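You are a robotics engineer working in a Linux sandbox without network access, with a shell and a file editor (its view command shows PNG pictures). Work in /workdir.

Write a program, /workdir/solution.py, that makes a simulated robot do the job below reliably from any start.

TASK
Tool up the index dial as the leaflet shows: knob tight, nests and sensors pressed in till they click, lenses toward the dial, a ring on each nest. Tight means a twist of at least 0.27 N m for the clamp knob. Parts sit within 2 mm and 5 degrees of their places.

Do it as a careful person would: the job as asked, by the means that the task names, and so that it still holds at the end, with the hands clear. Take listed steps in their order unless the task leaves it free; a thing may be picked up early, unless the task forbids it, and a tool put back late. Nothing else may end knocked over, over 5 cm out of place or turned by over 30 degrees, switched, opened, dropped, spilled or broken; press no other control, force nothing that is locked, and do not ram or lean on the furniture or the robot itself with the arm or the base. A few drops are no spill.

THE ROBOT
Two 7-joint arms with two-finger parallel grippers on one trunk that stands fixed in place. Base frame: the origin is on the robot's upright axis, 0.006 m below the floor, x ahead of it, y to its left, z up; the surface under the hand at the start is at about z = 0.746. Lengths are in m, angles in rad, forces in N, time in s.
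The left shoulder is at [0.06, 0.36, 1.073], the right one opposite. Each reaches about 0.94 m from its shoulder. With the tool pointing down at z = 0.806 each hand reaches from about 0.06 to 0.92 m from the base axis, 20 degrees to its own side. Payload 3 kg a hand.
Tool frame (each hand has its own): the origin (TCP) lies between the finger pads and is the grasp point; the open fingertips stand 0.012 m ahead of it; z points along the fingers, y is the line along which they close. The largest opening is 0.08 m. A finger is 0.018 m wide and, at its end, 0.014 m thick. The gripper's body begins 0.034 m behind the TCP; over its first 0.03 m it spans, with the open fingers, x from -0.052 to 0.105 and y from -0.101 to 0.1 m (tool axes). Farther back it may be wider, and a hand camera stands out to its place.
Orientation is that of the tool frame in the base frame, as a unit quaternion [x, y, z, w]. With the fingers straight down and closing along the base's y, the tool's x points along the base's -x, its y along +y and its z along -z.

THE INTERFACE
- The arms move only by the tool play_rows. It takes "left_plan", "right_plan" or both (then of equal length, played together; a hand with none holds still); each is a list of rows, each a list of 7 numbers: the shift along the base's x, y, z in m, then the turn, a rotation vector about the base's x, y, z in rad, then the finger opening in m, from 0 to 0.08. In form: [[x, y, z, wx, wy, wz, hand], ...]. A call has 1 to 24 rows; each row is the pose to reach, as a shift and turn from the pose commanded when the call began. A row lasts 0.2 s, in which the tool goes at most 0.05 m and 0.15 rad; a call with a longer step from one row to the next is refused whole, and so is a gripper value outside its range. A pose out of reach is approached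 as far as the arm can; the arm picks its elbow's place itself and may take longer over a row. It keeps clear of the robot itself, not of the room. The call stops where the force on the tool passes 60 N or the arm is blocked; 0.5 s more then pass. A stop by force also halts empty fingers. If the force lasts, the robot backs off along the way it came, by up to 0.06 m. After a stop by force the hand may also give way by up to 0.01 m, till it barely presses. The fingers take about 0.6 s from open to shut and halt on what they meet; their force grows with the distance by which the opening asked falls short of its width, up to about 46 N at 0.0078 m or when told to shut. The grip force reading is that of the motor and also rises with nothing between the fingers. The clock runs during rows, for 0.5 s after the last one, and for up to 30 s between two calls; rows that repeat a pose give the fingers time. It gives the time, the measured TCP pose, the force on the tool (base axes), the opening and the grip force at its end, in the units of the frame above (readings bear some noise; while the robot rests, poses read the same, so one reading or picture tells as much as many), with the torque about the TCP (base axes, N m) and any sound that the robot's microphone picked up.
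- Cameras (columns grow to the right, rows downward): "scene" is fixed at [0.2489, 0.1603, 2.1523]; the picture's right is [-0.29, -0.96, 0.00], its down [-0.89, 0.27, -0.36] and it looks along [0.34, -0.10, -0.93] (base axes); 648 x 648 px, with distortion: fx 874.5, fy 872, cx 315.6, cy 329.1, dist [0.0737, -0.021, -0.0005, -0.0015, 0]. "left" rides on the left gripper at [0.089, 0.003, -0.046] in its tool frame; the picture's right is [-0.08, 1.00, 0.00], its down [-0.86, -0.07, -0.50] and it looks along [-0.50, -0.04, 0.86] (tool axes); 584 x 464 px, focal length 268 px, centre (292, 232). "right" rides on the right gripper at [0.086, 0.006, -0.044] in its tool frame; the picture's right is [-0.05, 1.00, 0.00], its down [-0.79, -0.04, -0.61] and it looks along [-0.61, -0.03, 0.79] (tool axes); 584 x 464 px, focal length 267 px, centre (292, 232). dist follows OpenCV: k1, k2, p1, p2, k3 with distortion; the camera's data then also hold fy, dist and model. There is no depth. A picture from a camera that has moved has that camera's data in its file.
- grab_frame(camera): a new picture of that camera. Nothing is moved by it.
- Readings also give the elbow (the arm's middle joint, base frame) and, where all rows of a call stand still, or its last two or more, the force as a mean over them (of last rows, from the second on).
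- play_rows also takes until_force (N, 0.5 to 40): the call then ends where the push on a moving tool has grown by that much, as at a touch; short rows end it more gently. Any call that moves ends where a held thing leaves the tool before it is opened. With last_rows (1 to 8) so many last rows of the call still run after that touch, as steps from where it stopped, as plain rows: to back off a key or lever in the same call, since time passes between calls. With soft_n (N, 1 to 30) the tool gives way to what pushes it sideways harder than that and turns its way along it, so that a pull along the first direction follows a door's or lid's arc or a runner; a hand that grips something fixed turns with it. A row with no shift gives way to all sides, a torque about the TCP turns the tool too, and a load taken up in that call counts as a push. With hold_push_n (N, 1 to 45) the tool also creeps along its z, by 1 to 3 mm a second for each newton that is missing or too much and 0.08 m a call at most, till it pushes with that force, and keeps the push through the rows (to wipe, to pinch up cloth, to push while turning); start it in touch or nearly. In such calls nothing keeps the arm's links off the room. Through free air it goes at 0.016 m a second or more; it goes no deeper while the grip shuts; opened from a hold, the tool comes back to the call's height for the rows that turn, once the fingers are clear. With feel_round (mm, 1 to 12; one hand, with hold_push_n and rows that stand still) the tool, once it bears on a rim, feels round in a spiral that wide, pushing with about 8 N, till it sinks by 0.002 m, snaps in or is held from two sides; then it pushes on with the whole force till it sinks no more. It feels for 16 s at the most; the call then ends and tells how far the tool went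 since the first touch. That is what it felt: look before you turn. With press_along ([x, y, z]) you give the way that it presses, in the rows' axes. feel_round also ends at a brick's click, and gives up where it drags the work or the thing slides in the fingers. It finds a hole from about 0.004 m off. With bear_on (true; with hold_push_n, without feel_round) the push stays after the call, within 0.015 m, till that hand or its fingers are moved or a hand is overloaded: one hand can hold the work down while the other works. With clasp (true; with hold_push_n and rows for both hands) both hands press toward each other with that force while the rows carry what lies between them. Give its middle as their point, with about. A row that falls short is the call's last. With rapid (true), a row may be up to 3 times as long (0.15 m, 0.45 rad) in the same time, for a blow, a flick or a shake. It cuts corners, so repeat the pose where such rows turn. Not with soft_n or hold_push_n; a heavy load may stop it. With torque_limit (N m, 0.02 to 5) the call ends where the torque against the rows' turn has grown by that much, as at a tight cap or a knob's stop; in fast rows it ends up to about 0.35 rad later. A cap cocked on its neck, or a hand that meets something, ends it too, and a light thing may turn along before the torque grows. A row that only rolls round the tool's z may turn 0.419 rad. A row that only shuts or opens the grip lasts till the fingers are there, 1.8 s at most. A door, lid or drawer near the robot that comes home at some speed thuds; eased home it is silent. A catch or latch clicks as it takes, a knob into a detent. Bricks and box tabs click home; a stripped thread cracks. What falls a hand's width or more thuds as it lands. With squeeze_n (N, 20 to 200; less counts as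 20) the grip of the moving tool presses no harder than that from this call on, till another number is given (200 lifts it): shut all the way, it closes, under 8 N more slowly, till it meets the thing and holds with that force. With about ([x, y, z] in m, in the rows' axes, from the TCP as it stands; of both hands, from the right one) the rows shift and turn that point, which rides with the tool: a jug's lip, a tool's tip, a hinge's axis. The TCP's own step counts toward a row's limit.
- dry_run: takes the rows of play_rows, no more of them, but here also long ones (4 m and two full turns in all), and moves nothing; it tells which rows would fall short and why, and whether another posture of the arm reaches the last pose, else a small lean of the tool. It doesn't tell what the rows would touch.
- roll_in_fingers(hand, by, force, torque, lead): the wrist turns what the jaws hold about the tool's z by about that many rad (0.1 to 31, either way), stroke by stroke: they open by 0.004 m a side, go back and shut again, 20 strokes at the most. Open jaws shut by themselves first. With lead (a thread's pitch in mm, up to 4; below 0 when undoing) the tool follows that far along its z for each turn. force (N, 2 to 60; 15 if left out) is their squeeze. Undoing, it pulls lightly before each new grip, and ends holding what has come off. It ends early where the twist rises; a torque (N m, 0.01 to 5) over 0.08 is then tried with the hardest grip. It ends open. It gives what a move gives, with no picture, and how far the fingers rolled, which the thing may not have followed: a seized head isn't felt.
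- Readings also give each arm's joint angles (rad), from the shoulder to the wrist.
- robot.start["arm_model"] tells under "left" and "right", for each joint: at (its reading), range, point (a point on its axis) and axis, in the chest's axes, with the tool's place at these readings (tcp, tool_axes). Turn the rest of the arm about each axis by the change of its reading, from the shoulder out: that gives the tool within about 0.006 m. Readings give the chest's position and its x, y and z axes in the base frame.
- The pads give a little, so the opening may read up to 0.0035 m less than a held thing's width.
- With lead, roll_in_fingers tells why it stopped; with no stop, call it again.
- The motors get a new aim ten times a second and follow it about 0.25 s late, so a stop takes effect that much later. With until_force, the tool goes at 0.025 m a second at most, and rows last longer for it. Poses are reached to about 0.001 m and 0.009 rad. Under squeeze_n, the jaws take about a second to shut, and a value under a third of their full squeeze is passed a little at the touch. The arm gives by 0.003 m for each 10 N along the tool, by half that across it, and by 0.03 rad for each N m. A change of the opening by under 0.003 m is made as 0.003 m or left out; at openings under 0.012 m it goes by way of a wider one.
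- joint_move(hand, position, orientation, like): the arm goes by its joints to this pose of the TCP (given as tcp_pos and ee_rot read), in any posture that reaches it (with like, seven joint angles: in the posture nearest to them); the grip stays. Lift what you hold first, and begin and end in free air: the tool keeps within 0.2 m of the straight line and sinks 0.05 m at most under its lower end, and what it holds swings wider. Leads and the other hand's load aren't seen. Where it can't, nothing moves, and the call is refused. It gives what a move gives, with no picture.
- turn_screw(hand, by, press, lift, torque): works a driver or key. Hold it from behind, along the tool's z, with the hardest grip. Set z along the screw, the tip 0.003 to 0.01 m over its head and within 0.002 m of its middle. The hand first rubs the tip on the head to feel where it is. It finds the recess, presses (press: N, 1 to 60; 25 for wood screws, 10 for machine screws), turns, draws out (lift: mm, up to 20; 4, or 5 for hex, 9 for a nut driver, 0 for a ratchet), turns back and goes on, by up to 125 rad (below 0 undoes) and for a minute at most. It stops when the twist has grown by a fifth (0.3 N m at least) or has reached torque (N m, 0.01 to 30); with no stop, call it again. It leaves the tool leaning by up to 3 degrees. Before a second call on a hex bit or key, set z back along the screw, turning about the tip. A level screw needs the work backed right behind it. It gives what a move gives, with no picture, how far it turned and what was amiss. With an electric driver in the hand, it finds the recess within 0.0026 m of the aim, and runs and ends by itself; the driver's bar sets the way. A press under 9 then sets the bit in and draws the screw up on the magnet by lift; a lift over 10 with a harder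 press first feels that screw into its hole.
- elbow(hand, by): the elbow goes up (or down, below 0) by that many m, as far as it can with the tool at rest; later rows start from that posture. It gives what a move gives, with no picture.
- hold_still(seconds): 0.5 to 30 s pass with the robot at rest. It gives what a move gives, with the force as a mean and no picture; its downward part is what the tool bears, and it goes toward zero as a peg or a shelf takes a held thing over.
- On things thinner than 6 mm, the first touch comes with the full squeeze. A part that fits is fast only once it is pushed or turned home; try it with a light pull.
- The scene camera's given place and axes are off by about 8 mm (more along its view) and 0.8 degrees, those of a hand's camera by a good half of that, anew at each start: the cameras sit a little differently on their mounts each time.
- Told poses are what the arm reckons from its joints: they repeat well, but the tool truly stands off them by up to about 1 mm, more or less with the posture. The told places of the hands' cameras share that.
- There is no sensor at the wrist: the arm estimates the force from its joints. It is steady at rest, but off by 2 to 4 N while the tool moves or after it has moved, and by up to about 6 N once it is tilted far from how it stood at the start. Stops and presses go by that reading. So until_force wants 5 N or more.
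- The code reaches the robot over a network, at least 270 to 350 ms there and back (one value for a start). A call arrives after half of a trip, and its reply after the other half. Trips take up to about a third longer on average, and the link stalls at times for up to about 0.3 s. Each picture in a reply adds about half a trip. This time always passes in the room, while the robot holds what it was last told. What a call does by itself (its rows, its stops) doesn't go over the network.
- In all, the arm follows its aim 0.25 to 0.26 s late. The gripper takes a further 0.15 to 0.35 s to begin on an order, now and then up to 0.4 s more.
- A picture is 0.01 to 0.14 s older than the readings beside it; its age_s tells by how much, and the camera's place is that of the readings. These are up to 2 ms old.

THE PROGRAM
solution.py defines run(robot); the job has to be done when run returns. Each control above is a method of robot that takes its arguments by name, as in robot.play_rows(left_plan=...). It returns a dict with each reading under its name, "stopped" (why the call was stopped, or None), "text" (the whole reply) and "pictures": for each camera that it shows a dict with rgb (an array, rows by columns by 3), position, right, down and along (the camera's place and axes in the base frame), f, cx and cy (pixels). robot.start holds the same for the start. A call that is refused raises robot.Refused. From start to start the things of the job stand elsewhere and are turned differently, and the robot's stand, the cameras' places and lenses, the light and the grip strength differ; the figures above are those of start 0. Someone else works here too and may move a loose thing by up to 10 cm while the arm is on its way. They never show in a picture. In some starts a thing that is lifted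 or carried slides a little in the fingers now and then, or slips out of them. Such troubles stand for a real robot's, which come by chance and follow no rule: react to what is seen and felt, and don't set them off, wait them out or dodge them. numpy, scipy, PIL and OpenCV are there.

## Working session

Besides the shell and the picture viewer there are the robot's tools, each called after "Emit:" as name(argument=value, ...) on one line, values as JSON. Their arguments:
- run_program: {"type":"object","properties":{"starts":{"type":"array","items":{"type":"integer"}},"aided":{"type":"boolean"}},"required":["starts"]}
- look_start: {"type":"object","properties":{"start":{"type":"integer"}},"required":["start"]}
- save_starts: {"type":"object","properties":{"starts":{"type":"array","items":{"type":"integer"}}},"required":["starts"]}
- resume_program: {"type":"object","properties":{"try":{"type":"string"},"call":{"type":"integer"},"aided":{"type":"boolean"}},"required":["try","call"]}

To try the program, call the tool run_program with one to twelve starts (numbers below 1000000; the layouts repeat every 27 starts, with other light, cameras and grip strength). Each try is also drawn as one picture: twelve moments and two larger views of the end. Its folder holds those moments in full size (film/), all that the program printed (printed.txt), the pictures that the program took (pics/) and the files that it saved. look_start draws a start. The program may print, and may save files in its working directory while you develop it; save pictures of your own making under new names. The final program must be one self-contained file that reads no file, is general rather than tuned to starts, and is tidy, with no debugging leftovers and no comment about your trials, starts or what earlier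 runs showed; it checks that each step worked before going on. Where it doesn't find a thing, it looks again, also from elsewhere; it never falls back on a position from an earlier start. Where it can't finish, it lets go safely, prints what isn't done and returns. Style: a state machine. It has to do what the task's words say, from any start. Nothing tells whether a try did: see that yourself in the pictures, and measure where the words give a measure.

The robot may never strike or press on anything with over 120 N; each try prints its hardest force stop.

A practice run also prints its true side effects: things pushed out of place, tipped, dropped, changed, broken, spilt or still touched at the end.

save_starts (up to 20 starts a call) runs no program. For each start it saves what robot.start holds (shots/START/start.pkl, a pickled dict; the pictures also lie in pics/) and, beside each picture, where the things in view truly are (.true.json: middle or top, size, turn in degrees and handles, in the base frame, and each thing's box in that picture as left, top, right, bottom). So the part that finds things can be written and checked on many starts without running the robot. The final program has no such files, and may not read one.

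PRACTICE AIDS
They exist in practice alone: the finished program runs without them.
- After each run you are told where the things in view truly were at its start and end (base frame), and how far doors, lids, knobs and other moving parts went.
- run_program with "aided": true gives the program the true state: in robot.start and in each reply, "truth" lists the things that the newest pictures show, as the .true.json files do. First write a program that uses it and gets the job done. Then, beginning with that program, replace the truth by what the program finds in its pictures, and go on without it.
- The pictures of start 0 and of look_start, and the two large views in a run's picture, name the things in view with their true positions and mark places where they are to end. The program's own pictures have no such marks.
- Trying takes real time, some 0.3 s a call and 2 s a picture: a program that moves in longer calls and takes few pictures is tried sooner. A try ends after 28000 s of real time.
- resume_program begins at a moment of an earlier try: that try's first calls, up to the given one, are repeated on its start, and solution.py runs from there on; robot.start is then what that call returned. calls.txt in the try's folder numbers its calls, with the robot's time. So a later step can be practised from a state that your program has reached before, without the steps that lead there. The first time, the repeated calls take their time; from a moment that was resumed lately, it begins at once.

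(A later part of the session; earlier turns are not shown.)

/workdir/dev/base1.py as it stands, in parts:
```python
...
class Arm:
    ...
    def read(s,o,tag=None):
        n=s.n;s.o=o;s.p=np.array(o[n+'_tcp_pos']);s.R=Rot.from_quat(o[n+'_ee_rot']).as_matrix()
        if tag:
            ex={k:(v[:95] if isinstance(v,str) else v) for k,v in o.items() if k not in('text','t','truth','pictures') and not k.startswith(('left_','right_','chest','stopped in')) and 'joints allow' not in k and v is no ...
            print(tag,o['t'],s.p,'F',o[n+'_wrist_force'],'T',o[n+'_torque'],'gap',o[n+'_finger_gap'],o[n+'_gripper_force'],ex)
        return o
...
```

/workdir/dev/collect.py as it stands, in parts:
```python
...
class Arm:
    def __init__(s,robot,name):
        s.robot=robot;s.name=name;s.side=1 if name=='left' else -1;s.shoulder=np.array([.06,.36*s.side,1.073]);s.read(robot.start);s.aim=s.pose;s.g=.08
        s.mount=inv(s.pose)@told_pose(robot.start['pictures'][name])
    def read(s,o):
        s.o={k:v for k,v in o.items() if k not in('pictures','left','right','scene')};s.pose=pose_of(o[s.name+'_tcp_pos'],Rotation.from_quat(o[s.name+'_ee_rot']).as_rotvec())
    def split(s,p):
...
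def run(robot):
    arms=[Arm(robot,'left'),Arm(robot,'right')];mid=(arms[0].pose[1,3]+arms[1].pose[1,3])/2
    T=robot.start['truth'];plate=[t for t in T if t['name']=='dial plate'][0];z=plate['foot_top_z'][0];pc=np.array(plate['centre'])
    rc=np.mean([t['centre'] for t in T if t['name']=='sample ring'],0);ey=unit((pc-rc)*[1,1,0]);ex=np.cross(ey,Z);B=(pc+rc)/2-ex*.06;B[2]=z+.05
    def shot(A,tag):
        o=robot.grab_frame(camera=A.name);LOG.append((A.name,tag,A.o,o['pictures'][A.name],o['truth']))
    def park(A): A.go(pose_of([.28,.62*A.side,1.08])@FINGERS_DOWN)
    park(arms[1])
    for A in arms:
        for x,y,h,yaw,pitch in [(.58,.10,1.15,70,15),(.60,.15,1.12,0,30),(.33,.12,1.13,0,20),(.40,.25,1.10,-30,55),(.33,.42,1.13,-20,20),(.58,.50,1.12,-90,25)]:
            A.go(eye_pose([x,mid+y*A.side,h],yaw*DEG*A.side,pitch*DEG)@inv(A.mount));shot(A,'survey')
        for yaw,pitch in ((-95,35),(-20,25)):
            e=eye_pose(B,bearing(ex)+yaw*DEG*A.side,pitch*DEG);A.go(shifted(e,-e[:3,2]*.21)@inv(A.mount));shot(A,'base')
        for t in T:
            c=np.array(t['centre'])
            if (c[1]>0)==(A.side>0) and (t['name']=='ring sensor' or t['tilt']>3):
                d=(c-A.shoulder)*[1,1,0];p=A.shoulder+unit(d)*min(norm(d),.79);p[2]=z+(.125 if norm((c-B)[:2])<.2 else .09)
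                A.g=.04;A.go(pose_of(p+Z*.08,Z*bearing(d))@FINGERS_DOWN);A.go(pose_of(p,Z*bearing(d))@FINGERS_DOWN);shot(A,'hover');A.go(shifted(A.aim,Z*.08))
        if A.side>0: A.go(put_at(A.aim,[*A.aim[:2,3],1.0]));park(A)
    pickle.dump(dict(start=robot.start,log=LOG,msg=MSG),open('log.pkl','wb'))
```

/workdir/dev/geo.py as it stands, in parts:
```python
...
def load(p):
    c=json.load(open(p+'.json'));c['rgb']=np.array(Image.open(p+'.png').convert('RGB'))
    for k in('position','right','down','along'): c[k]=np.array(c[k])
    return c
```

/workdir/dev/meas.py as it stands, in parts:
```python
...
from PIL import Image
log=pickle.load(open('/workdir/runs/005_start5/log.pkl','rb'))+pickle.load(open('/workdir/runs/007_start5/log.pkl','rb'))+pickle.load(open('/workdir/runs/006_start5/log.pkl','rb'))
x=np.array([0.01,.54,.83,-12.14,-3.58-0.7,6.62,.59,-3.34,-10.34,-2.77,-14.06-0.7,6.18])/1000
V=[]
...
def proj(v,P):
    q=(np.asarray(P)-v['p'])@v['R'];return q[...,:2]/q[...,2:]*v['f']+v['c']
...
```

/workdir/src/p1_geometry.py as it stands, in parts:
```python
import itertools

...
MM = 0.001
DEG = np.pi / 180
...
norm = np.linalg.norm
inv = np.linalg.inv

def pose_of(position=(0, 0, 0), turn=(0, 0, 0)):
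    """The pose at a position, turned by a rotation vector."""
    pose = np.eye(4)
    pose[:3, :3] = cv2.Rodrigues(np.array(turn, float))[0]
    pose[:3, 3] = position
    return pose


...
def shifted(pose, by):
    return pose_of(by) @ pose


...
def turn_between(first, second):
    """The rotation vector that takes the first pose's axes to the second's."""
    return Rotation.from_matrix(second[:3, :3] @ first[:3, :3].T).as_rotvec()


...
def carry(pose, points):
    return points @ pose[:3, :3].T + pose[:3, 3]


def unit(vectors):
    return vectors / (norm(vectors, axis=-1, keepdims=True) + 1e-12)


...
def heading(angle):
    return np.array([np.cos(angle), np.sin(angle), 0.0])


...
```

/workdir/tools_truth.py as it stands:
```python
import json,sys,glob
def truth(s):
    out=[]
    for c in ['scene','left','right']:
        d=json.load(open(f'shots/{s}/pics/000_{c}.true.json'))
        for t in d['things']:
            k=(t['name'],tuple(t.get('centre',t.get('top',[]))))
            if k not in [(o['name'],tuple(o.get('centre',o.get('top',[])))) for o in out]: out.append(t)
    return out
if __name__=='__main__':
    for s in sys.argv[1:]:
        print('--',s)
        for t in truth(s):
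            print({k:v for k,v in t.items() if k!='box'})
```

View /workdir/pics/m.png

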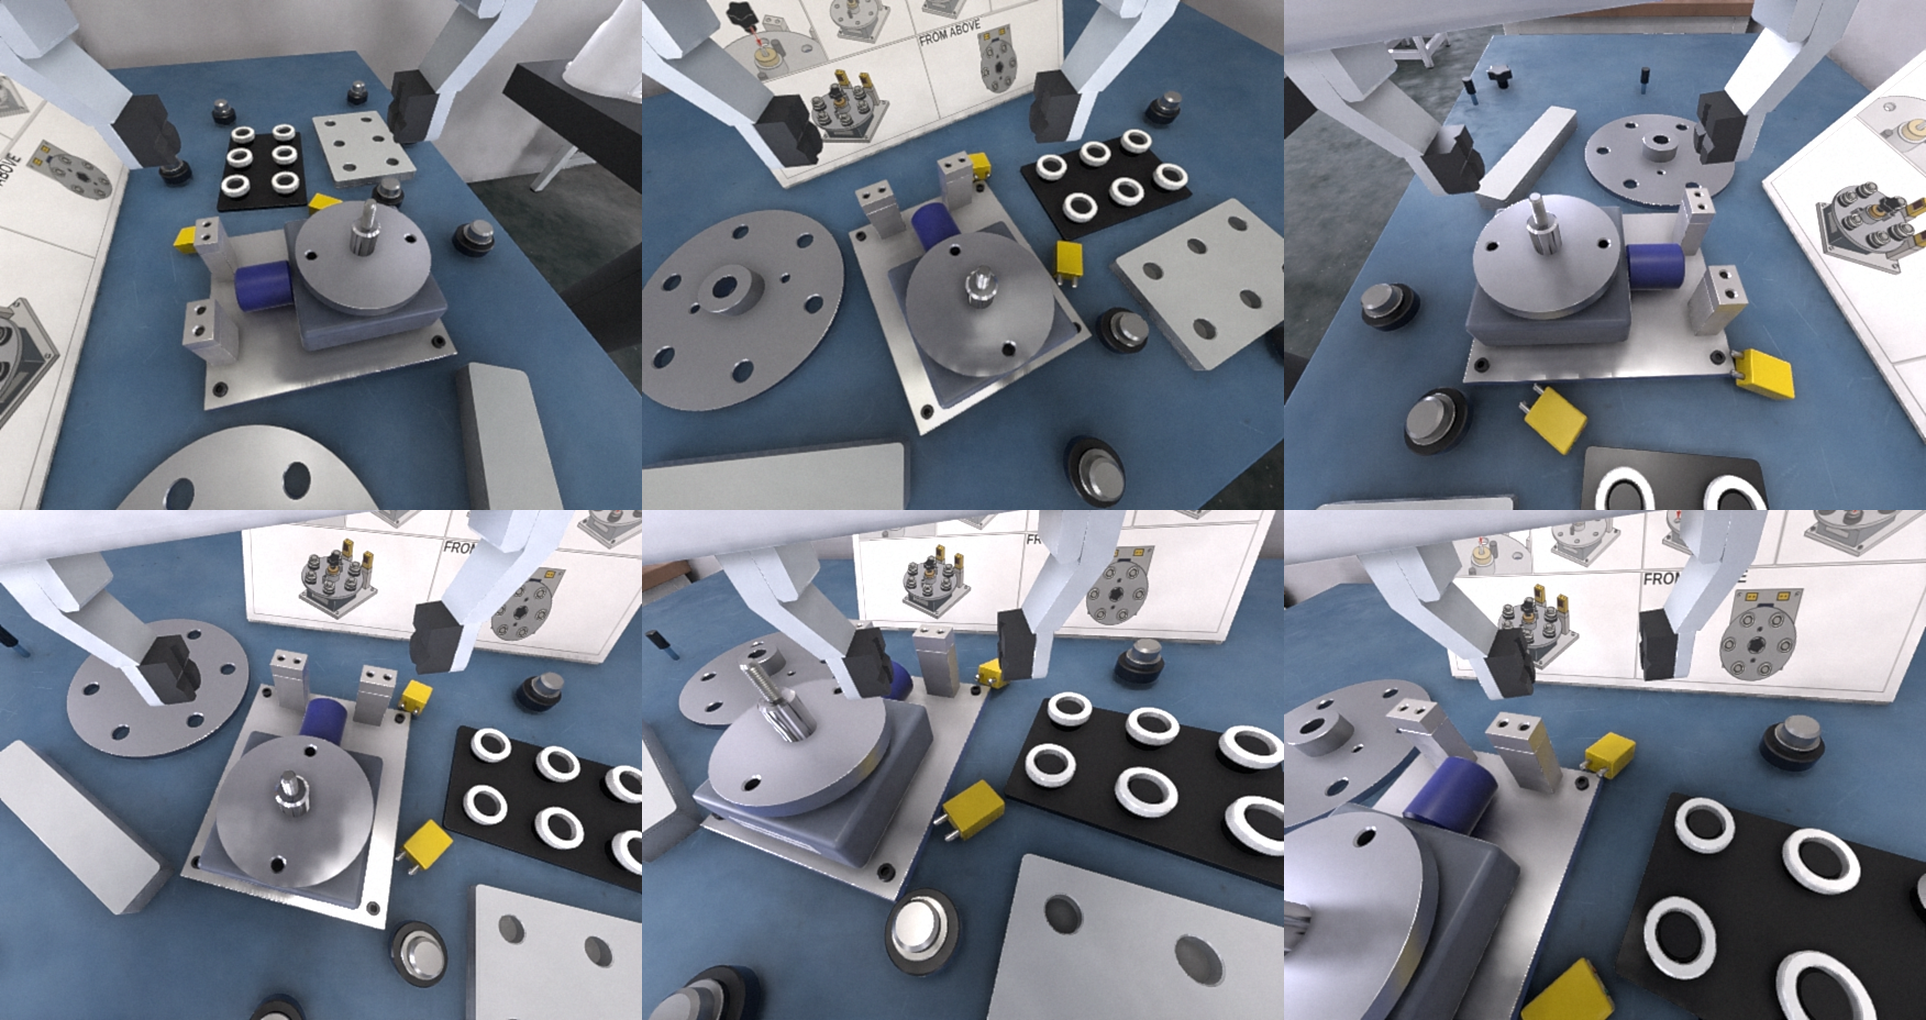

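```bash
cd /workdir && cat > dev/z1.py <<'E'
import sys;sys.path.insert(0,'dev');sys.path.insert(0,'.')
from meas import *
from tools_truth import truth
T=truth(5)
n5=len(pickle.load(open('runs/005_start5/log.pkl','rb')));n7=len(pickle.load(open('runs/007_start5/log.pkl','rb')));print(n5,n7,len(V))
rows=[];seen=set()
for t in T:
    print(t['name'],t['centre'],t['yaw'],t['tilt'])
    if t['name'] in seen or t['name']=='dial plate': continue
    seen.add(t['name']);c=np.array(t['centre']);L=[]
    for i,v in enumerate(V[:n5]):
        q=(c-v['p'])@v['R'];u=proj(v,c)
        if q[2]>0 and 50<u[0]<534 and 50<u[1]<400: L.append((q[2],i,u))
    L.sort(key=lambda a:a[0]);row=[]
    for d,i,u in L[:3]:
        r=.03*V[i]['f']/d;M=np.array([[-r/160,0,u[0]+r],[0,-r/160,u[1]+r]]);im=cv2.warpAffine(V[i]['rgb'],M,(320,320),flags=cv2.INTER_CUBIC|cv2.WARP_INVERSE_MAP)
        im=(255*(im/255.)**.7).astype(np.uint8);cv2.putText(im,str(i),(5,20),0,.6,(255,0,0),2);row.append(im)
    rows.append(np.hstack(row))
Image.fromarray(np.vstack([np.hstack(rows[i:i+2]) for i in (0,2,4)])).save('pics/m.png')
E
python dev/z1.py
```

```text
50 50 132
dial plate [0.523, 0.209, 0.744] 172.0 0
pull dowel [0.319, 0.204, 0.749] 135.0 0
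pull dowel [0.673, 0.239, 0.749] 65.0 0
thick washer [0.303, 0.113, 0.735] 1.0 0
sample ring [0.53, -0.165, 0.75] 83.0 0
sample ring [0.587, -0.184, 0.75] -73.0 0
sample ring [0.511, -0.22, 0.75] -173.0 0
sample ring [0.568, -0.239, 0.75] -150.0 0
sample ring [0.493, -0.275, 0.75] -108.0 0
sample ring [0.55, -0.294, 0.75] -30.0 0
ring sensor [0.305, 0.01, 0.738] 166.0 90
ring sensor [0.424, -0.142, 0.738] 105.0 90
clamp knob [0.51, 0.416, 0.745] -72.0 0
ring nest [0.297, -0.11, 0.748] 70.0 0
ring nest [0.632, -0.054, 0.748] -156.0 0
ring nest [0.493, -0.39, 0.748] 140.0 0
```

View /workdir/pics/m.png

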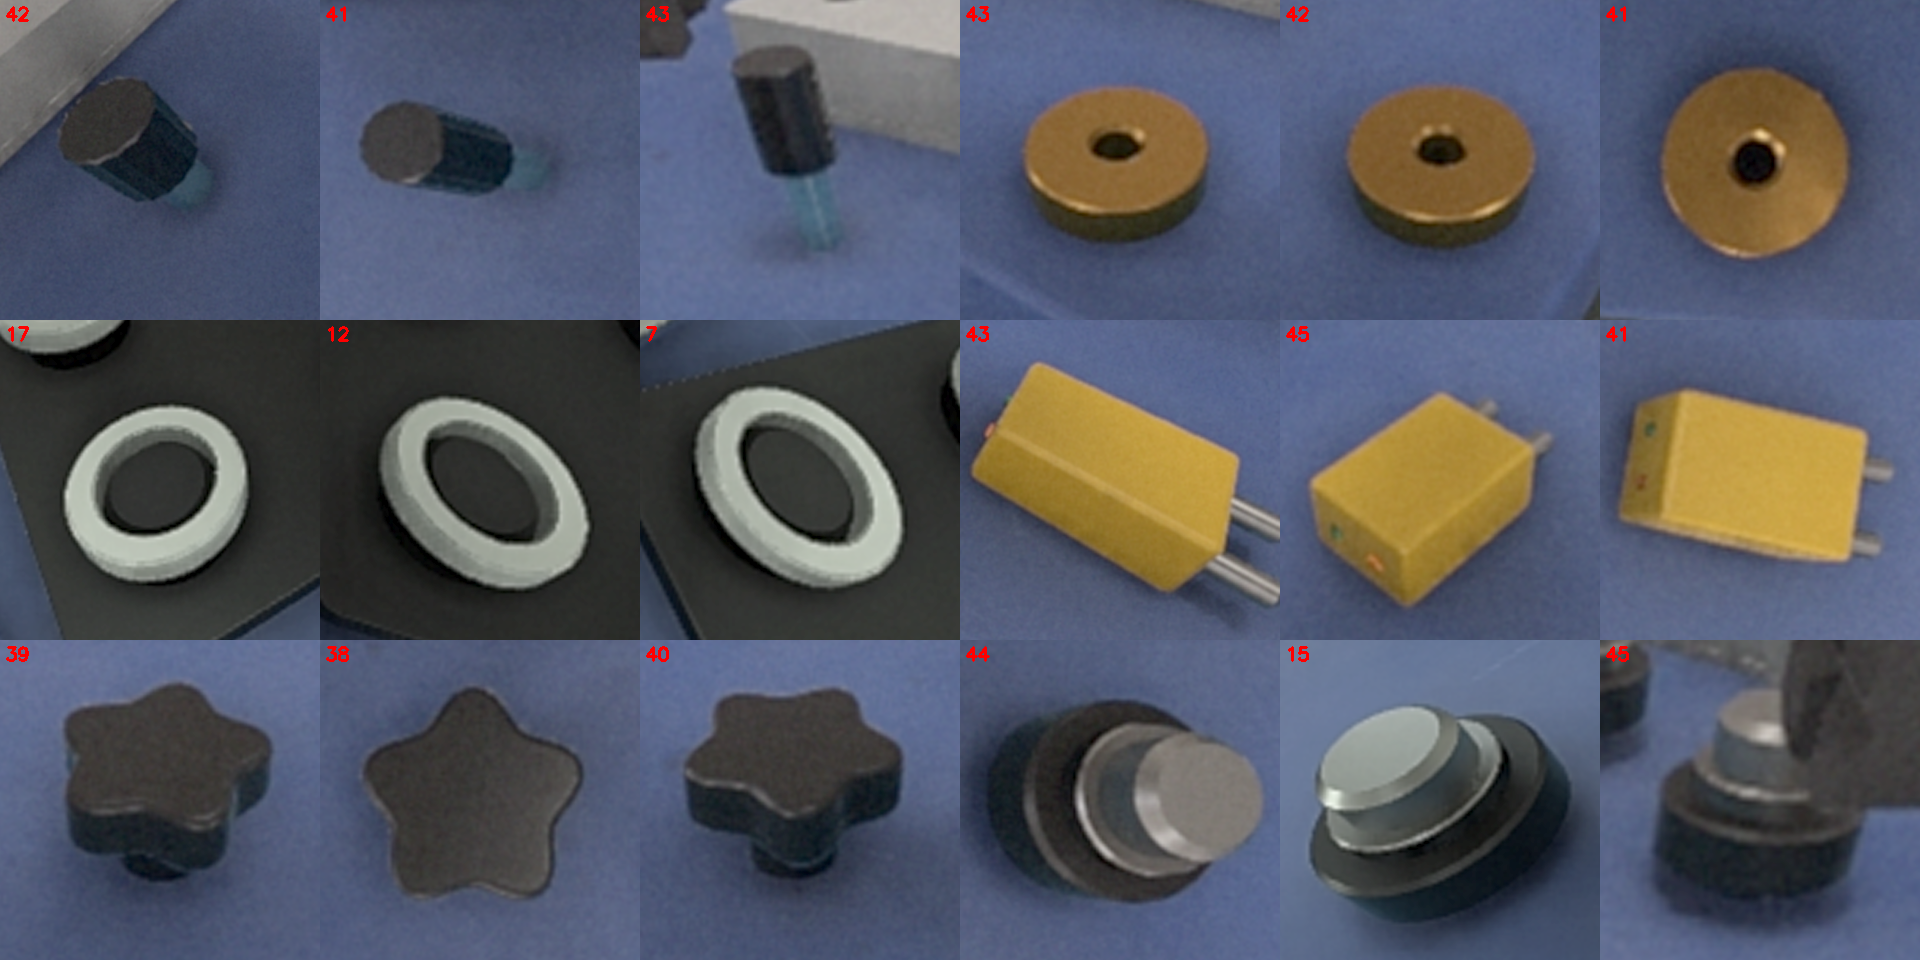

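```bash
cd /workdir && cat > src/p2_shapes.py <<'E'


# ---------------------------------------------------------------------------
# Shapes, built from prisms whose sizes are given in millimetres
# ---------------------------------------------------------------------------

METAL, GREY, BLACK, YELLOW, WHITE, LENS, TABLE = range(7)


def circle(radius, x=0, y=0, lobes=0):
    """A round outline, with five lobes if these are given a height."""
    count = int(np.clip(radius * 2.6, 16, 60))
    angles = np.arange(count) * 2 * np.pi / count
    radii = radius + lobes * np.cos(5 * angles)
    return np.c_[x + radii * np.cos(angles), y + radii * np.sin(angles)]


def rectangle(length, width, x=0, y=0):
    return np.array([[-1, -1], [1, -1], [1, 1], [-1, 1]]) * [length / 2, width / 2] + [x, y]


def spread(first, last, spacing):
    """The middles of equal steps from the first value to the last."""
    count = max(1, round(norm(last - first) / spacing))
    return np.linspace(first, last, 2 * count + 1)[1::2]


class Prism:
    """Points on a prism's edges and faces, and the planes that bound it.

    An edge point bears the normals of the two faces that meet there.
    Holes are (radius, x, y) and go right through.
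    """

    def __init__(self, outline, low, high, shade=METAL, bevel=1.0, holes=(), turn=(0, 0, 0)):
        spacing = np.clip(np.ptp(outline, axis=0).max() / 12, 2.5, 6)
        corners = np.c_[outline, np.zeros(len(outline))]
        following = np.roll(corners, -1, axis=0)
        normals = unit(np.cross(following - corners, Z))
        heights = spread(low, high, spacing)
        ends = ((low, -Z), (high, Z))
        edges, skin = [], []
        for first, last, normal, before in zip(corners, following, normals, np.roll(normals, 1, 0)):
            edges += [(first + Z * z, before, normal) for z in heights]
            for point in spread(first, last, spacing):
                edges += [(point + Z * z, face, normal) for z, face in ends]
                skin += [(point + Z * z, normal) for z in heights]
        for radius, x, y in holes:
            for outward in map(heading, np.arange(0, 360, 15 if radius > 6 else 30) * DEG):
                edges += [(outward * radius + [x, y, z], face, -outward) for z, face in ends]
        grid = [spread(column.min(), column.max(), spacing) for column in outline.T]
        for x, y in itertools.product(*grid):
            inside = cv2.pointPolygonTest(outline.astype(np.float32), (x, y), True) > 1
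            if inside and all(np.hypot(x - a, y - b) > radius + 1 for radius, a, b in holes):
                skin += [([x, y, z], face) for z, face in ends]

        hull = cv2.convexHull(outline[::max(1, len(outline) // 12)].astype(np.float32))[:, 0]
        hull = np.c_[hull, np.zeros(len(hull))]
        planes = list(zip(hull, unit(np.cross(np.roll(hull, -1, axis=0) - hull, Z))))
        planes += [(Z * z, face) for z, face in ends]

        axes = pose_of(turn=turn)[:3, :3]
        self.edges, self.skin, self.planes = (np.array(a) @ axes.T for a in (edges, skin, planes))
        for table in (self.edges, self.skin, self.planes):
            table[:, 0] *= MM
        self.shade, self.bevel = shade, bevel * MM


class Shape:
    """Prisms that together make up a thing."""

    def __init__(self, *prisms):
        planes = np.concatenate([prism.planes for prism in prisms])
        self.normals = planes[:, 1]
        self.offsets = (planes[:, 0] * planes[:, 1]).sum(1)
        self.firsts = np.cumsum([0] + [len(prism.planes) for prism in prisms[:-1]])
        self.edges = np.concatenate([prism.edges for prism in prisms])
        self.edge_shades = np.concatenate([[prism.shade] * len(prism.edges) for prism in prisms])
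        self.bevels = np.concatenate([[prism.bevel] * len(prism.edges) for prism in prisms])
        skin = np.concatenate([prism.skin for prism in prisms])
        shades = np.concatenate([[prism.shade] * len(prism.skin) for prism in prisms])
        bare = self.distance(skin[:, 0] + skin[:, 1] * 0.1 * MM) > 0
        self.skin, self.skin_shades = skin[bare], shades[bare]
        self.points = np.r_[self.edges[:, 0], self.skin[:, 0]]
        self.middle = (self.points.min(0) + self.points.max(0)) / 2
        self.radius = norm(self.points - self.middle, axis=1).max()

    def distance(self, points):
        """How far points lie outside the shape, at the least."""
        heights = points @ self.normals.T - self.offsets
        return np.maximum.reduceat(heights, self.firsts, axis=1).min(1)

    def hides(self, eye, points, margin):
        """Which points the shape, grown by a margin, hides from the eye."""
        slopes = (points - eye) @ self.normals.T + 1e-12
        crossings = (self.offsets + margin - self.normals @ eye) / slopes
        enter = np.maximum.reduceat(np.where(slopes < 0, crossings, 0), self.firsts, axis=1)
        leave = np.minimum.reduceat(np.where(slopes > 0, crossings, 1), self.firsts, axis=1)
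        return (enter < leave).any(1)

    def edges_seen(self, eye):
        """The edge points that show: place, direction, outward direction and shade."""
        points, first, second = self.edges.transpose(1, 0, 2)
        facing = np.einsum('nij,nj->ni', self.edges[:, 1:], unit(eye - points))
        outline = facing.prod(1) < 0
        bend = 1 - (first * second).sum(1)
        shown = outline | ((facing.min(1) > 0.15) & (bend > 0.5))
        shown[shown] = ~self.hides(eye, points[shown], -0.2 * MM)
        between = unit(first * abs(facing[:, 1:]) + second * abs(facing[:, :1]))
        between[~outline] = unit(first + second)[~outline]
        points = points + (between - first - second) * (self.bevels * (bend > 0.5))[:, None]
        shades = np.where(outline, self.edge_shades, METAL)
        return points[shown], unit(np.cross(first, second))[shown], between[shown], shades[shown]

    def skin_seen(self, eye):
        """The points on faces that show, with their shades and how squarely they face the eye."""
        facing = (self.skin[:, 1] * unit(eye - self.skin[:, 0])).sum(1)
        shown = (facing > 0.1) & (self.skin_shades != METAL)
        shown[shown] = ~self.hides(eye, self.skin[shown, 0], -0.2 * MM)
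        return self.skin[shown, 0], self.skin_shades[shown], facing[shown]
E
cat > dev/z2.py <<'E'
import pickle,numpy as np,cv2
from PIL import Image
rows=[]
for s,i in ((54,6),(54,16),(57,14),(60,7)):
    D=pickle.load(open(f'data/s{s}.pkl','rb'));p=D['log'][i][3];im=p['rgb'][::-1,::-1][:230]
    rows.append(cv2.resize((255*(im/255.)**.7).astype(np.uint8),None,fx=1.7,fy=1.7,interpolation=cv2.INTER_CUBIC))
Image.fromarray(np.vstack([np.hstack(rows[:2]),np.hstack(rows[2:])])).save('pics/m.png')
E
python dev/z2.py
```

```text
(no output)
```

View /workdir/pics/m.png

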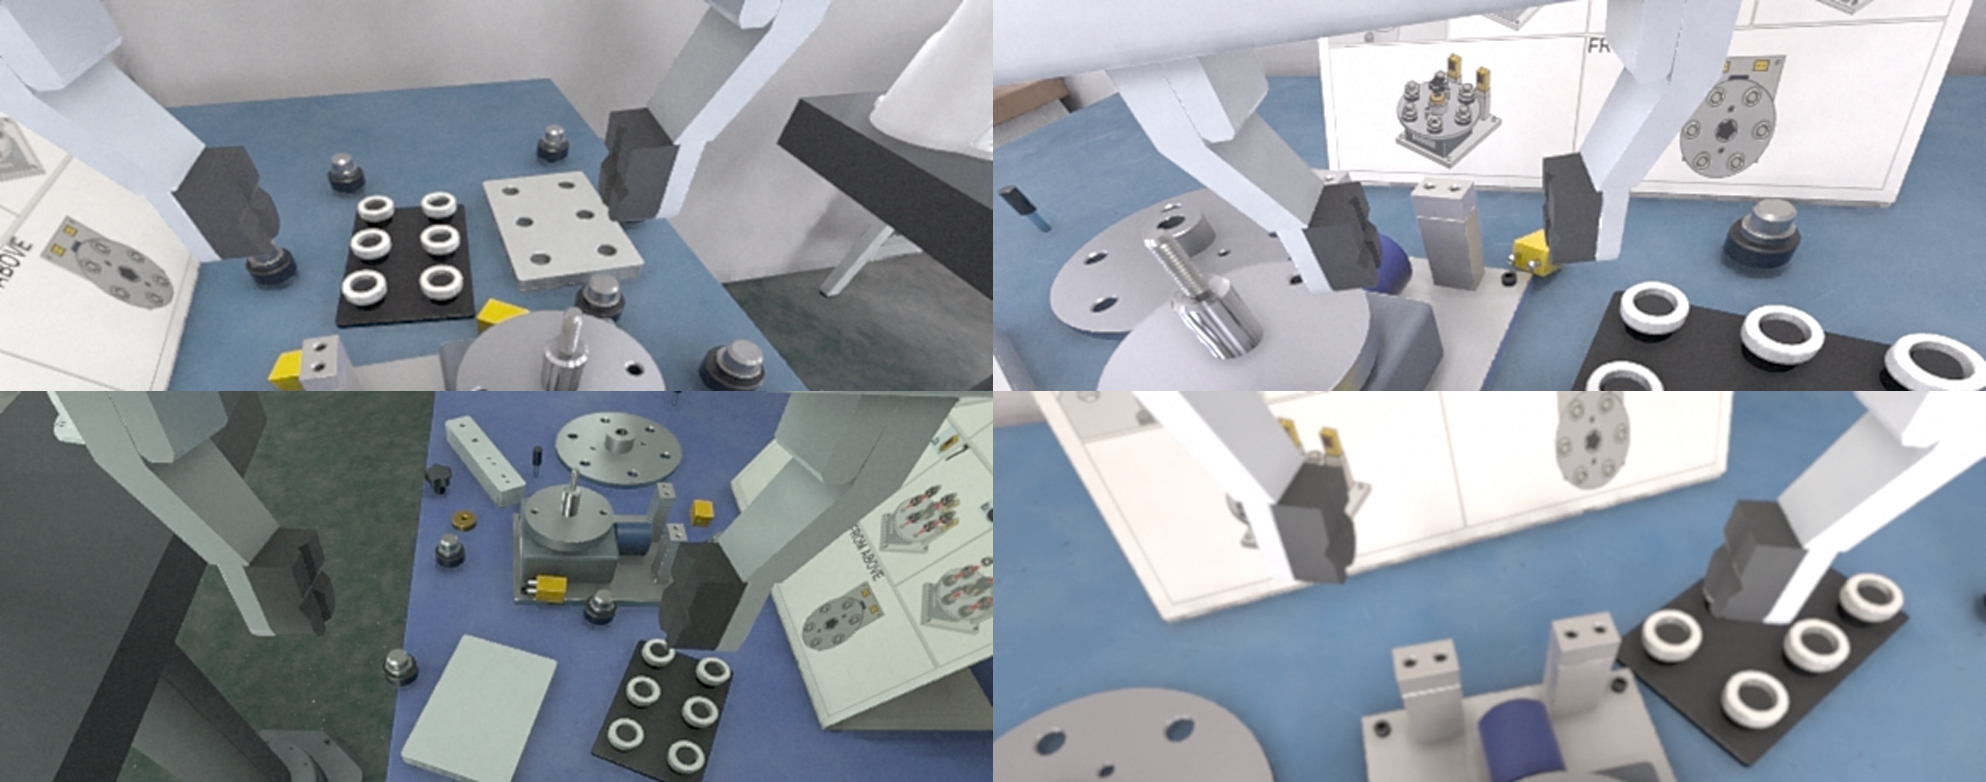

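```bash
cd /workdir && cat > src/p3_things.py <<'E'


def around(count, radius, first=0):
    """Places evenly spaced on a circle; the first one's angle is in degrees."""
    return [radius * heading((first + i * 360 / count) * DEG)[:2] for i in range(count)]


def fingers_shape(gap):
    """Both fingers, in the tool's frame."""
    prisms = []
    for outline, half_width in (
            ([(-12, 0), (6, 0), (8, 16), (-12, 14)], 9),
            ([(6, 4), (24, 14), (24, 26), (8, 16)], 10),
            ([(22, 3), (40, 3), (40, 26), (22, 26)], 11)):
        outline = np.array(outline) + [0, gap / MM / 2]
        for side in (outline, outline[::-1] * [1, -1]):
            prisms.append(Prism(side, -half_width, half_width, turn=Y * np.pi / 2))
    return Shape(*prisms, Prism(rectangle(40, 204), -105, -35))


class Kind:
    def __init__(self, name, *prisms):
        self.name, self.shape = name, Shape(*prisms)


POSTS = [(117.5, 38.5), (117.5, -38.5)]
DOWEL_HOLES = around(2, 40)
NEST_HOLES = around(6, 71, 30)

INDEXER = Kind(
    'indexer',
    Prism(rectangle(197, 160, 36.5), 0, 10),
    Prism(rectangle(110, 110), 10, 50, bevel=3),
    Prism(circle(52), 52, 64, holes=[(4.6, *place) for place in DOWEL_HOLES]),
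    Prism(circle(10), 64, 88),
    Prism(circle(4), 88, 110),
    Prism(circle(18, -30), 55, 105, turn=Y * np.pi / 2),
    *(Prism(rectangle(18, 28, x, y), 10, 67.5, holes=[(3, x, y - 7), (3, x, y + 7)])
      for x, y in POSTS),
    *(Prism(circle(5, x, y), 10, 13, BLACK) for x in (-50, 122) for y in (-70, 70)))
PLATE = Kind(
    'dial plate',
    Prism(circle(95), 0, 8, GREY, holes=[(4.6, *place) for place in DOWEL_HOLES]
          + [(8.6, *place) for place in NEST_HOLES]),
    Prism(circle(22.5), 8, 26, holes=[(10.5, 0, 0)]))
DOWEL = Kind('dowel', Prism(circle(4), 0, 18), Prism(circle(7), 18, 38, BLACK))
WASHER = Kind('washer', Prism(circle(17), 0, 9, YELLOW, holes=[(4.6, 0, 0)]))
KNOB = Kind('knob', Prism(circle(8), 0, 17, BLACK), Prism(circle(17.5, lobes=2.3), 17, 29, BLACK))
SENSOR = Kind(
    'sensor',
    Prism(rectangle(16, 24), 11, 44, YELLOW),
    Prism(circle(2.5, 0, -7), 0, 11), Prism(circle(2.5, 0, 7), 0, 11))
NEST = Kind(
    'nest',
    Prism(circle(8), 0, 8), Prism(circle(19), 8, 21, BLACK),
    Prism(circle(13.2), 21, 25.3), Prism(circle(10.7), 25.3, 34.5, bevel=2))
RING = Kind('ring', Prism(circle(16), 0, 7, WHITE, 2, holes=[(11, 0, 0)]))


class Thing:
    def __init__(self, kind, pose):
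        self.kind, self.shape, self.pose = kind, kind.shape, pose

    @property
    def middle(self):
        return carry(self.pose, self.shape.middle)
E
cat > src/p4_views.py <<'E'


# ---------------------------------------------------------------------------
# Pictures of the hand cameras
# ---------------------------------------------------------------------------

SHADE_TINTS = np.zeros((7, 3))
SHADE_TINTS[[BLACK, YELLOW, WHITE]] = (-1, -1, -1), (1, 0.3, -1), (1, 1, 1)


def told_pose(picture):
    axes = np.c_[picture['right'], picture['down'], picture['along']]
    return pose_of(picture['position'], Rotation.from_matrix(axes).as_rotvec())


def sample(image, pixels):
    """The image's values at pixel positions of any layout."""
    flat = pixels.reshape(-1, 2).astype(np.float32)
    rows = np.resize(flat, (len(flat) // 256 + 1, 256, 2))
    values = cv2.remap(image, rows, None, cv2.INTER_LINEAR).reshape(-1, *image.shape[2:])
    return values[:len(flat)].reshape(pixels.shape[:-1] + image.shape[2:])


class Camera:
    """A hand camera: its told place on the tool, and how far it truly sits off that."""

    def __init__(self, tool, picture):
        self.mount = inv(tool) @ told_pose(picture)
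        self.error = np.eye(4)


class View:
    """One picture, with the place it was taken from."""

    def __init__(self, camera, picture, gap):
        self.camera, self.told = camera, told_pose(picture)
        self.pose = self.told @ camera.error
        self.focal = picture['f']
        self.centre = np.array([picture['cx'], picture['cy']]) - 0.5
        self.rgb = np.ascontiguousarray(picture['rgb'], np.uint8)
        self.smooth = cv2.GaussianBlur(self.rgb.astype(np.float32), (0, 0), 0.7)
        self.fingers = fingers_shape(round(gap, 3))

    @property
    def eye(self):
        return self.pose[:3, 3]

    @property
    def tool(self):
        return self.pose @ inv(self.camera.mount @ self.camera.error)

    def depth(self, points):
        return (points - self.eye) @ self.pose[:3, 2]

    def project(self, points):
        local = (points - self.eye) @ self.pose[:3, :3]
        return local[..., :2] / np.maximum(local[..., 2:], 1e-3) * self.focal + self.centre

    def shows(self, points, others=()):
        """Which points are in the picture and not behind the fingers or other things."""
        shown = (abs(self.project(points) - self.centre) < self.centre - 4).all(1)
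        for shape, pose in [(self.fingers, self.tool)] + [(t.shape, t.pose) for t in others]:
            towards = carry(pose, shape.middle) - self.eye
            along = unit(points - self.eye) @ towards
            near = shown & (towards @ towards - along ** 2 < shape.radius ** 2)
            if near.any():
                back = inv(pose)
                eye, local = carry(back, self.eye), carry(back, points[near])
                shown[near] = ~shape.hides(eye, local + unit(eye - local) * 2 * MM, 0.7 * MM)
        return shown

    def edges_of(self, thing, others):
        """A thing's edge points in this view: place, direction, way across and shade."""
        points, along, outward, shades = thing.shape.edges_seen(carry(inv(thing.pose), self.eye))
        axes = thing.pose[:3, :3]
        points, along = carry(thing.pose, points), along @ axes.T
        across = unit(np.cross(along, points - self.eye))
        across *= np.sign((across * (outward @ axes.T)).sum(1))[:, None]
        shown = self.shows(points, others)
        return points[shown], along[shown], across[shown], shades[shown]

    def match_edges(self, thing, others, reach):
        """Looks across each edge point for the picture's edge.

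        Gives the points, their ways across, how far off the picture's edges lie,
        how clear these are (0 to 1) and the scatter to be expected.
        """
        points, along, across, shades = self.edges_of(thing, others)
        if len(points) == 0:
            return points, across, *np.zeros((3, 0))
        pixels = self.project(points)
        tangent = unit(self.project(points + along * MM) - pixels)
        normal = tangent[:, ::-1] * [1, -1]
        scale = ((self.project(points + across * MM) - pixels) * normal).sum(1) / MM
        normal, scale = normal * np.sign(scale)[:, None], abs(scale)
        count = int(np.clip(reach * np.median(scale), 2, 25)) + 2
        steps = np.arange(-count, count + 1.0)
        strips = sample(self.smooth, pixels[:, None, None] + normal[:, None, None] * steps[:, None]
                        + tangent[:, None, None] * np.array([-1.0, 0, 1])[:, None, None])
        profile = strips.mean(1)
        slope = profile[:, 2:] - profile[:, :-2]
        strength = norm(slope, axis=2)
        peak, before, after = strength[:, 1:-1], strength[:, :-2], strength[:, 2:]
        offsets = steps[2:-2] + (after - before) / np.maximum(4 * peak - 2 * (before + after), 1e-6)
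        askew = norm(strips[:, 2] - strips[:, 0], axis=2)[:, 2:-2]
        contrast = np.maximum(peak - askew, 0) / (8 + 0.1 * profile[:, 2:-2].mean(2))
        wrong_way = np.einsum('nsc,nc->ns', slope[:, 1:-1], SHADE_TINTS[shades]) > 0
        contrast *= np.where(wrong_way, 0.15, 1) * ((peak >= before) & (peak > after))
        merit = np.sqrt(contrast) * np.exp(-(steps[2:-2] / (count - 1)) ** 2)
        best = np.arange(len(points)), merit.argmax(1)
        clarity = contrast[best] ** 2 / (1 + contrast[best] ** 2)
        offsets = np.where(clarity > 0, offsets[best], 0) / scale
        return points, across, offsets, clarity, np.hypot(0.5 / scale, 0.4 * MM)


def fit_pose(thing, views, others, freedom, reaches=(4, 3, 2, 1.2)):
    """Moves a thing so that its edges lie on those in the views.

    Freedom holds how far it may well be off along (mm) and about (degrees) the base axes,
    reaches how far (mm) each round looks. Gives the share of edge points that were found.
    """
    first_pose, first_middle = thing.pose, thing.middle
    prior = np.diag(1 / (np.array(freedom) * np.repeat([MM, DEG], 3) + 1e-6) ** 2)
    for reach in np.array(reaches) * MM:
        found = [view.match_edges(thing, others, reach) for view in views]
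        points, across, offsets, clarity, scatter = map(np.concatenate, zip(*found))
        if len(points) < 8:
            return 0.0
        middle = thing.middle
        slopes = np.c_[across, np.cross(points - middle, across)]
        gone = np.r_[middle - first_middle, turn_between(first_pose, thing.pose)]
        step = np.zeros(6)
        for width in (0.8, 0.5, 0.3, 0.2):
            misses = (offsets - slopes @ step) / np.hypot(width * reach, scatter)
            weighted = slopes.T * (0.1 * clarity / scatter ** 2 / (1 + misses ** 2) ** 2)
            step = np.linalg.solve(weighted @ slopes + prior, weighted @ offsets - prior @ gone)
        thing.pose = pose_of(middle + step[:3], step[3:]) @ shifted(thing.pose, -middle)
    return np.mean(clarity * np.exp(-((offsets - slopes @ step) / scatter) ** 2 / 4))


def calibrate(cameras, views):
    """Finds how the cameras truly sit, from features that several views share.

    Gives the places of these features.
    """
    finder, matcher = cv2.SIFT_create(1200, contrastThreshold=0.015), cv2.BFMatcher()
    rays, looks = [], []
    for view in views:
        marks, look = finder.detectAndCompute(cv2.cvtColor(view.rgb, cv2.COLOR_RGB2GRAY), None)
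        pixels = np.array([mark.pt for mark in marks]) - 0.25
        rays.append(np.c_[(pixels - view.centre) / view.focal, np.ones(len(marks))])
        looks.append(np.sqrt(look / look.sum(1, keepdims=True)))
    matches = [((i, j), (rays[i][best.queryIdx], rays[j][best.trainIdx]))
               for i, j in itertools.combinations(range(len(views)), 2)
               if norm(views[i].eye - views[j].eye) > 0.03
               for best, second in matcher.knnMatch(looks[i], looks[j], k=2)
               if best.distance < 0.7 * second.distance]
    pairs, sights = map(np.array, zip(*matches))
    focal = np.mean([view.focal for view in views])

    def sight_lines(errors):
        for camera, error in zip(cameras, errors.reshape(-1, 2, 3)):
            camera.error = pose_of(*error)
        for view in views:
            view.pose = view.told @ view.camera.error
        poses = np.array([view.pose for view in views])[pairs]
        axes = poses[..., :3, :3]
        return poses[..., :3, 3], np.einsum('npij,npj->npi', axes, sights), axes

    def misses(errors):
        eyes, lines, axes = sight_lines(errors)
        planes = np.cross((eyes[:, 1] - eyes[:, 0])[:, None], lines[:, ::-1])
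        slopes = np.einsum('npi,npij->npj', planes, axes[..., :2])
        return focal * (planes[:, 0] * lines[:, 0]).sum(1) / norm(slopes, axis=(1, 2))

    errors = np.zeros(6 * len(cameras))
    for limit, scatter in ((15, 4), (8, 1.5), (4, 0.5)):
        keep = (abs(misses(errors)) < limit) & (norm(sights[:, 0] - sights[:, 1], axis=1) > 0.015)
        pairs, sights = pairs[keep], sights[keep]
        errors = least_squares(lambda e: np.r_[misses(e), e * 30], errors, loss='cauchy',
                               f_scale=scatter, x_scale=0.01).x
    eyes, lines, _ = sight_lines(errors)
    crossing = np.cross(lines[:, 0], lines[:, 1])
    depths = (np.cross(eyes[:, 1] - eyes[:, 0], lines[:, 1]) * crossing).sum(1)
    depths /= (crossing ** 2).sum(1)
    good = (abs(misses(errors)) < 1) & (norm(crossing, axis=1) > 0.15) & (depths > 0)
    return (eyes[:, 0] + lines[:, 0] * depths[:, None])[good]
E
sed -i 's/^import itertools/import functools\nimport itertools/' src/p1_geometry.py
sed -i 's/^def fingers_shape/@functools.lru_cache(None)\ndef fingers_shape/' src/p3_things.py
cat > dev/lib.py <<'E'
"""exec'd library for offline work:  from lib import *"""
import os
os.environ.setdefault('OMP_NUM_THREADS','1');os.environ.setdefault('OPENBLAS_NUM_THREADS','1')
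import glob,pickle,sys,time
from PIL import Image
for _f in sorted(glob.glob('/workdir/src/p*.py')): exec(compile(open(_f).read(),_f,'exec'))
np.set_printoptions(precision=2,suppress=True,linewidth=200)
def tool_of(o,n): return pose_of(o[n+'_tcp_pos'],Rotation.from_quat(o[n+'_ee_rot']).as_rotvec())
def load(s,recal=False):
    D=pickle.load(open(f'/workdir/data/s{s}.pkl','rb'));st=D['start']
    C={n:Camera(tool_of(st,n),st['pictures'][n]) for n in('left','right')}
    V=[]
    for n,tag,o,p,t in D['log']:
        v=View(C[n],p,o[n+'_finger_gap']);v.tag=tag;v.hand=n;V.append(v)
    f=f'/workdir/data/c{s}.pkl'
    if recal or not os.path.exists(f):
        P=calibrate(list(C.values()),[v for v in V if v.tag!='hover']);pickle.dump(([c.error for c in C.values()],P),open(f,'wb'))
    E,P=pickle.load(open(f,'rb'))
    for c,e in zip(C.values(),E): c.error=e
    for v in V: v.pose=v.told@v.camera.error
    T={}
    for t in st['truth']+[t for l in D['log'] for t in l[4]]: T.setdefault((t['name'],tuple(np.round(t['centre'],2))),t)
    return V,C,P,list(T.values())
def tile(v,things,centre,r=.03,size=320,others=(),gamma=.7,fingers=False):
    u=v.project(centre);r=r*v.focal/v.depth(centre);k=size/2/r
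    M=np.array([[-1/k,0,u[0]+r],[0,-1/k,u[1]+r]]);im=cv2.warpAffine(v.rgb,M,(size,size),flags=cv2.INTER_CUBIC|cv2.WARP_INVERSE_MAP)
    im=(255*(im/255.)**gamma).astype(np.uint8)
    def dots(P,c):
        for p in (u+r-v.project(P))*k: cv2.circle(im,(int(p[0]*16),int(p[1]*16)),14,c,-1,cv2.LINE_AA,4)
    for t in things: dots(v.edges_of(t,[o for o in list(things)+list(others) if o is not t])[0],(255,0,0))
    if fingers: dots(carry(v.tool,v.fingers.edges_seen(carry(inv(v.tool),v.eye))[0]),(0,255,0))
    return im
def sheet(ims,cols,out='/workdir/pics/m.png'):
    ims=list(ims);ims+=[ims[0]*0]*(-len(ims)%cols)
    Image.fromarray(np.vstack([np.hstack(ims[i:i+cols]) for i in range(0,len(ims),cols)])).save(out)
def load5():
    log=sum([pickle.load(open(f'/workdir/runs/00{i}_start5/log.pkl','rb')) for i in(5,7,6)],[])
    C={};V=[]
    for n,o,p in log:
        if n not in C: C[n]=Camera(tool_of(o,n),p)
        v=View(C[n],p,o[n+'_finger_gap']);v.hand=n;v.o=o;V.append(v)
    f='/workdir/data/c5.pkl'
    if not os.path.exists(f):
        calibrate(list(C.values()),V[:50]);pickle.dump([c.error for c in C.values()],open(f,'wb'))
    for c,e in zip(C.values(),pickle.load(open(f,'rb'))): c.error=e
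    for v in V: v.pose=v.told@v.camera.error
    return V,C
def six(p): return np.r_[p[:3,3],turn_between(np.eye(4),p)]*1000
E
cat > dev/t1.py <<'E'
from lib import *
from multiprocessing import Pool
def f(s):
    t=time.time();V,C,P,T=load(s,True);e=[six(c.error) for c in C.values()]
    calibrate(list(C.values()),[v for v in V if v.tag=='survey']);e2=[six(c.error) for c in C.values()]
    return f"{s} {time.time()-t:.0f}s {len(P)} {np.concatenate(e).round(1)} d {(np.concatenate(e2)-np.concatenate(e)).round(1)}"
cv2.setNumThreads(1)
for r in Pool(2).map(f,range(54,81)): print(r)
V,C=load5();print([six(c.error) for c in C.values()])
E
cd dev && time python t1.py
```

```text
54 5s 1930 [ -2.6   2.7   3.  -11.7   3.6   3.4  -6.1   0.4   2.   -3.9  -1.7  -0.4] d [-0.4 -0.6  0.6 -0.8  0.4 -0.3  0.  -0.4  0.2 -0.4  0.1 -0.4]
55 4s 1753 [ 2.6  0.8 -2.9  1.8 -1.4  1.8 -2.8  0.4  1.5 -0.5  8.4 -0.2] d [ 0.1  0.4 -0.1  0.8 -0.   0.4 -1.  -0.4  0.2 -0.2  1.5  0.3]
56 4s 1580 [ -2.1   2.6 -13.    2.7   2.4   5.2  -2.3  -3.    5.6  -0.2   0.8  -7.4] d [ 0.1 -0.5 -0.  -0.8 -0.3 -0.1  0.6 -0.1  0.1 -0.  -1.  -0.1]
57 4s 1608 [ 1.  -1.7  2.7  3.6 -6.7 -0.1 -2.8 -2.5 -1.9 -2.9 -4.4 -6.2] d [ 0.2 -0.   0.  -0.1 -0.2  0.2 -0.5 -0.2 -0.2 -0.2  0.6  0.2]
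58 4s 1717 [-1.8  2.6 -0.4 -7.3  3.7 -1.9 -2.9 -2.9 14.6  4.  -0.   4.9] d [-0.9 -0.4  0.3 -0.7  1.3 -0.5  0.6 -0.6  0.3 -1.1 -0.7  0.6]
59 4s 1926 [-3.1 -2.3 -8.4 -3.2 -0.4 -9.2 -1.  -2.6 -5.4 -7.4 -3.6  7.4] d [-0.2 -0.6  0.4 -0.9  0.  -0.1 -0.1 -0.8  0.7 -1.4  0.8  0.5]
60 3s 1555 [-1.3 -0.3 -2.2  1.4 10.5 -1.2 -4.4  6.  -6.9 -0.  10.4 -2.1] d [ 0.1 -0.2 -0.  -0.5 -0.3  0.5  1.  -0.8  0.6 -1.5 -1.   0.3]
61 3s 1643 [-1.1  5.8 -3.5 -7.3  7.  -1.5 -4.7  1.4 10.2  1.9  7.7  1.6] d [ 0.1  0.1 -0.2  0.2  0.1  0.   0.  -0.1 -0.1 -0.3 -0.1  0.1]
62 3s 1708 [ 4.8  2.8 -0.8 -3.8 -5.5 -3.4 -3.6 -6.4  8.8  3.1 -2.1 -4. ] d [-0.1 -0.2 -0.  -0.3  0.1 -0.1 -0.4  0.4 -0.3  0.7  0.2 -0.3]
63 3s 1475 [-2.5 -0.5 12.7 -3.4  2.8  5.6  0.1 -0.7 -4.5 -2.7 -2.5  5.2] d [-0.2 -0.7  0.1 -1.4  0.   0.1  0.  -0.6  0.2 -1.2  0.1  0.2]
64 4s 1649 [ 0.7 -1.5 -2.  -5.7 -1.7  1.9  0.4 -2.6 -4.9  2.5  0.3 -7.1] d [ 1.1  0.1 -0.5  0.3 -1.4  0.8  0.4  0.6  0.1  0.7 -0.8  0.2]
65 4s 1498 [ -3.6  -1.4   0.5  -1.1  -3.2  12.    0.   -0.2 -17.3   1.8  -2.8  -0.3] d [ 0.1 -0.3  0.1 -0.3 -0.1 -0.2  0.9  0.8  0.   0.9 -1.1 -0.5]
66 5s 1731 [-0.6  3.9 -9.1 -1.2 -3.1 -6.4 -1.9  2.5  1.1 -2.3 -6.4  3.9] d [ 1.  -0.7  0.2 -1.6 -1.8  0.  -0.   0.3 -0.1  0.2 -0.2 -1. ]
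67 2s 1729 [ -0.2  -2.7   0.8  -1.4  -5.2 -12.   -0.8  -4.5  -1.    4.5  -1.2   1.3] d [-1.4 -0.7  0.9 -1.1  1.6  0.3  0.9 -1.1  1.  -1.5 -1.   0.6]
68 5s 1791 [-4.1 -5.4  8.6  4.9 -1.  -1.1 -4.9 -3.5  4.1  8.4  6.8 -2.8] d [ 0.   0.5 -0.3  0.9  0.3  0.4 -0.4 -0.5  0.  -0.7  0.7  0.7]
69 5s 2445 [  1.7  -1.4  -3.4   4.5   8.2  -7.1  -0.4  -2.2   2.7   5.6   7.8 -10.9] d [-0.3 -0.   0.3 -0.2  0.4  0.2  0.2 -0.7  0.2 -1.  -0.1  0.5]
70 4s 950 [-2.1  1.3 -0.2 -6.1  8.4  2.7 -0.6 -1.1  5.6  7.1  0.1 -2. ] d [ 0.2 -0.6 -0.3 -1.3 -0.2 -0.2 -0.2  0.4 -0.6  0.1  0.2 -0.4]
71 3s 1123 [-5.2  1.1  3.2 -4.7 -3.   1.5  1.1  2.8 10.2  2.9 -0.1  5.6] d [-0.  -0.6  0.3 -1.  -0.2  0.7  0.9 -1.   0.9 -1.8 -0.8  0.5]
72 5s 2302 [-3.2 -1.7  5.4  1.4  7.7  2.2  2.3 -4.1  5.6 -0.3  3.6 -2.4] d [ 0.8 -0.1 -0.2  0.  -1.3 -0.3  0.3  0.2 -0.1  0.2 -0.6 -0.1]
73 2s 1341 [ 0.9  2.  -5.1 10.1 -0.8 -7.   4.1 -3.4  1.1  1.7 -3.9  4.2] d [ 0.2 -0.2 -0.1 -0.1 -0.3 -0.2  0.4  0.1  0.   0.1 -0.6  0.2]
74 5s 2223 [ 2.6 -0.7 -2.8  3.   9.9  1.3 -3.  -1.6 -1.6  0.2  2.7 -4.3] d [-0.1  0.  -0.1  0.2  0.2  0.4 -0.3 -0.2  0.4 -0.2  1.   0.4]
75 5s 1820 [ 1.2  2.3 -1.6  6.8 -3.2 -0.2 -0.7 -4.2 -4.  -3.5 -1.4 -0.3] d [ 0.4 -0.3 -0.1 -0.4 -0.4 -0.9  0.   0.5 -0.3  0.6 -0.1 -0.3]
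76 5s 1940 [-4.1  3.2 -6.8 -2.3  0.3 -1.9  2.4  0.2  0.5  5.5 -7.   6.3] d [ 0.  -0.2  0.1 -0.5 -0.1 -0.5  0.3  0.  -0.1 -0.2 -0.5 -0.2]
77 4s 2073 [ 1.8 -4.4  1.9 -0.1  4.9  6.4  3.1 -6.  -1.4  4.7  0.9 -1. ] d [ 0.2 -0.   0.  -0.1 -0.5 -0.2  0.7 -0.1  0.1 -0.3 -1.3 -0.3]
78 3s 1553 [ -4.7  -3.7 -16.4   5.5   3.8  -1.6   0.2  -2.5 -11.8  -0.7  -6.3  -0.6] d [-0.2 -0.2  0.2 -0.3  0.3  0.1 -0.3 -0.4  0.3 -0.4  0.9  0.4]
79 3s 1371 [-2.2 -2.5 -6.7  5.1 -2.7 -5.6 -0.4  0.3  2.5 -0.4  3.7  1.3] d [-0.1 -0.5  0.3 -1.1 -0.   0.   0.2 -0.5  0.5 -1.1  0.3  0.4]
80 4s 2417 [ 4.5  0.3 -6.4  4.8 -3.2 -1.4 -4.3 -3.4 -3.1 -0.7  0.2 -1. ] d [-0.9 -0.1 -0.1 -0.4  1.6  0.1 -0.3  0.1  0.1  0.1  0.4  0.1]
[array([  0.45,  -3.38, -10.22,  -3.  , -14.57,   6.45]), array([ -0.19,   0.63,   0.9 , -12.16,  -3.85,   7.  ])]
real	1m6.374s
user	1m52.167s
sys	0m5.641s
```

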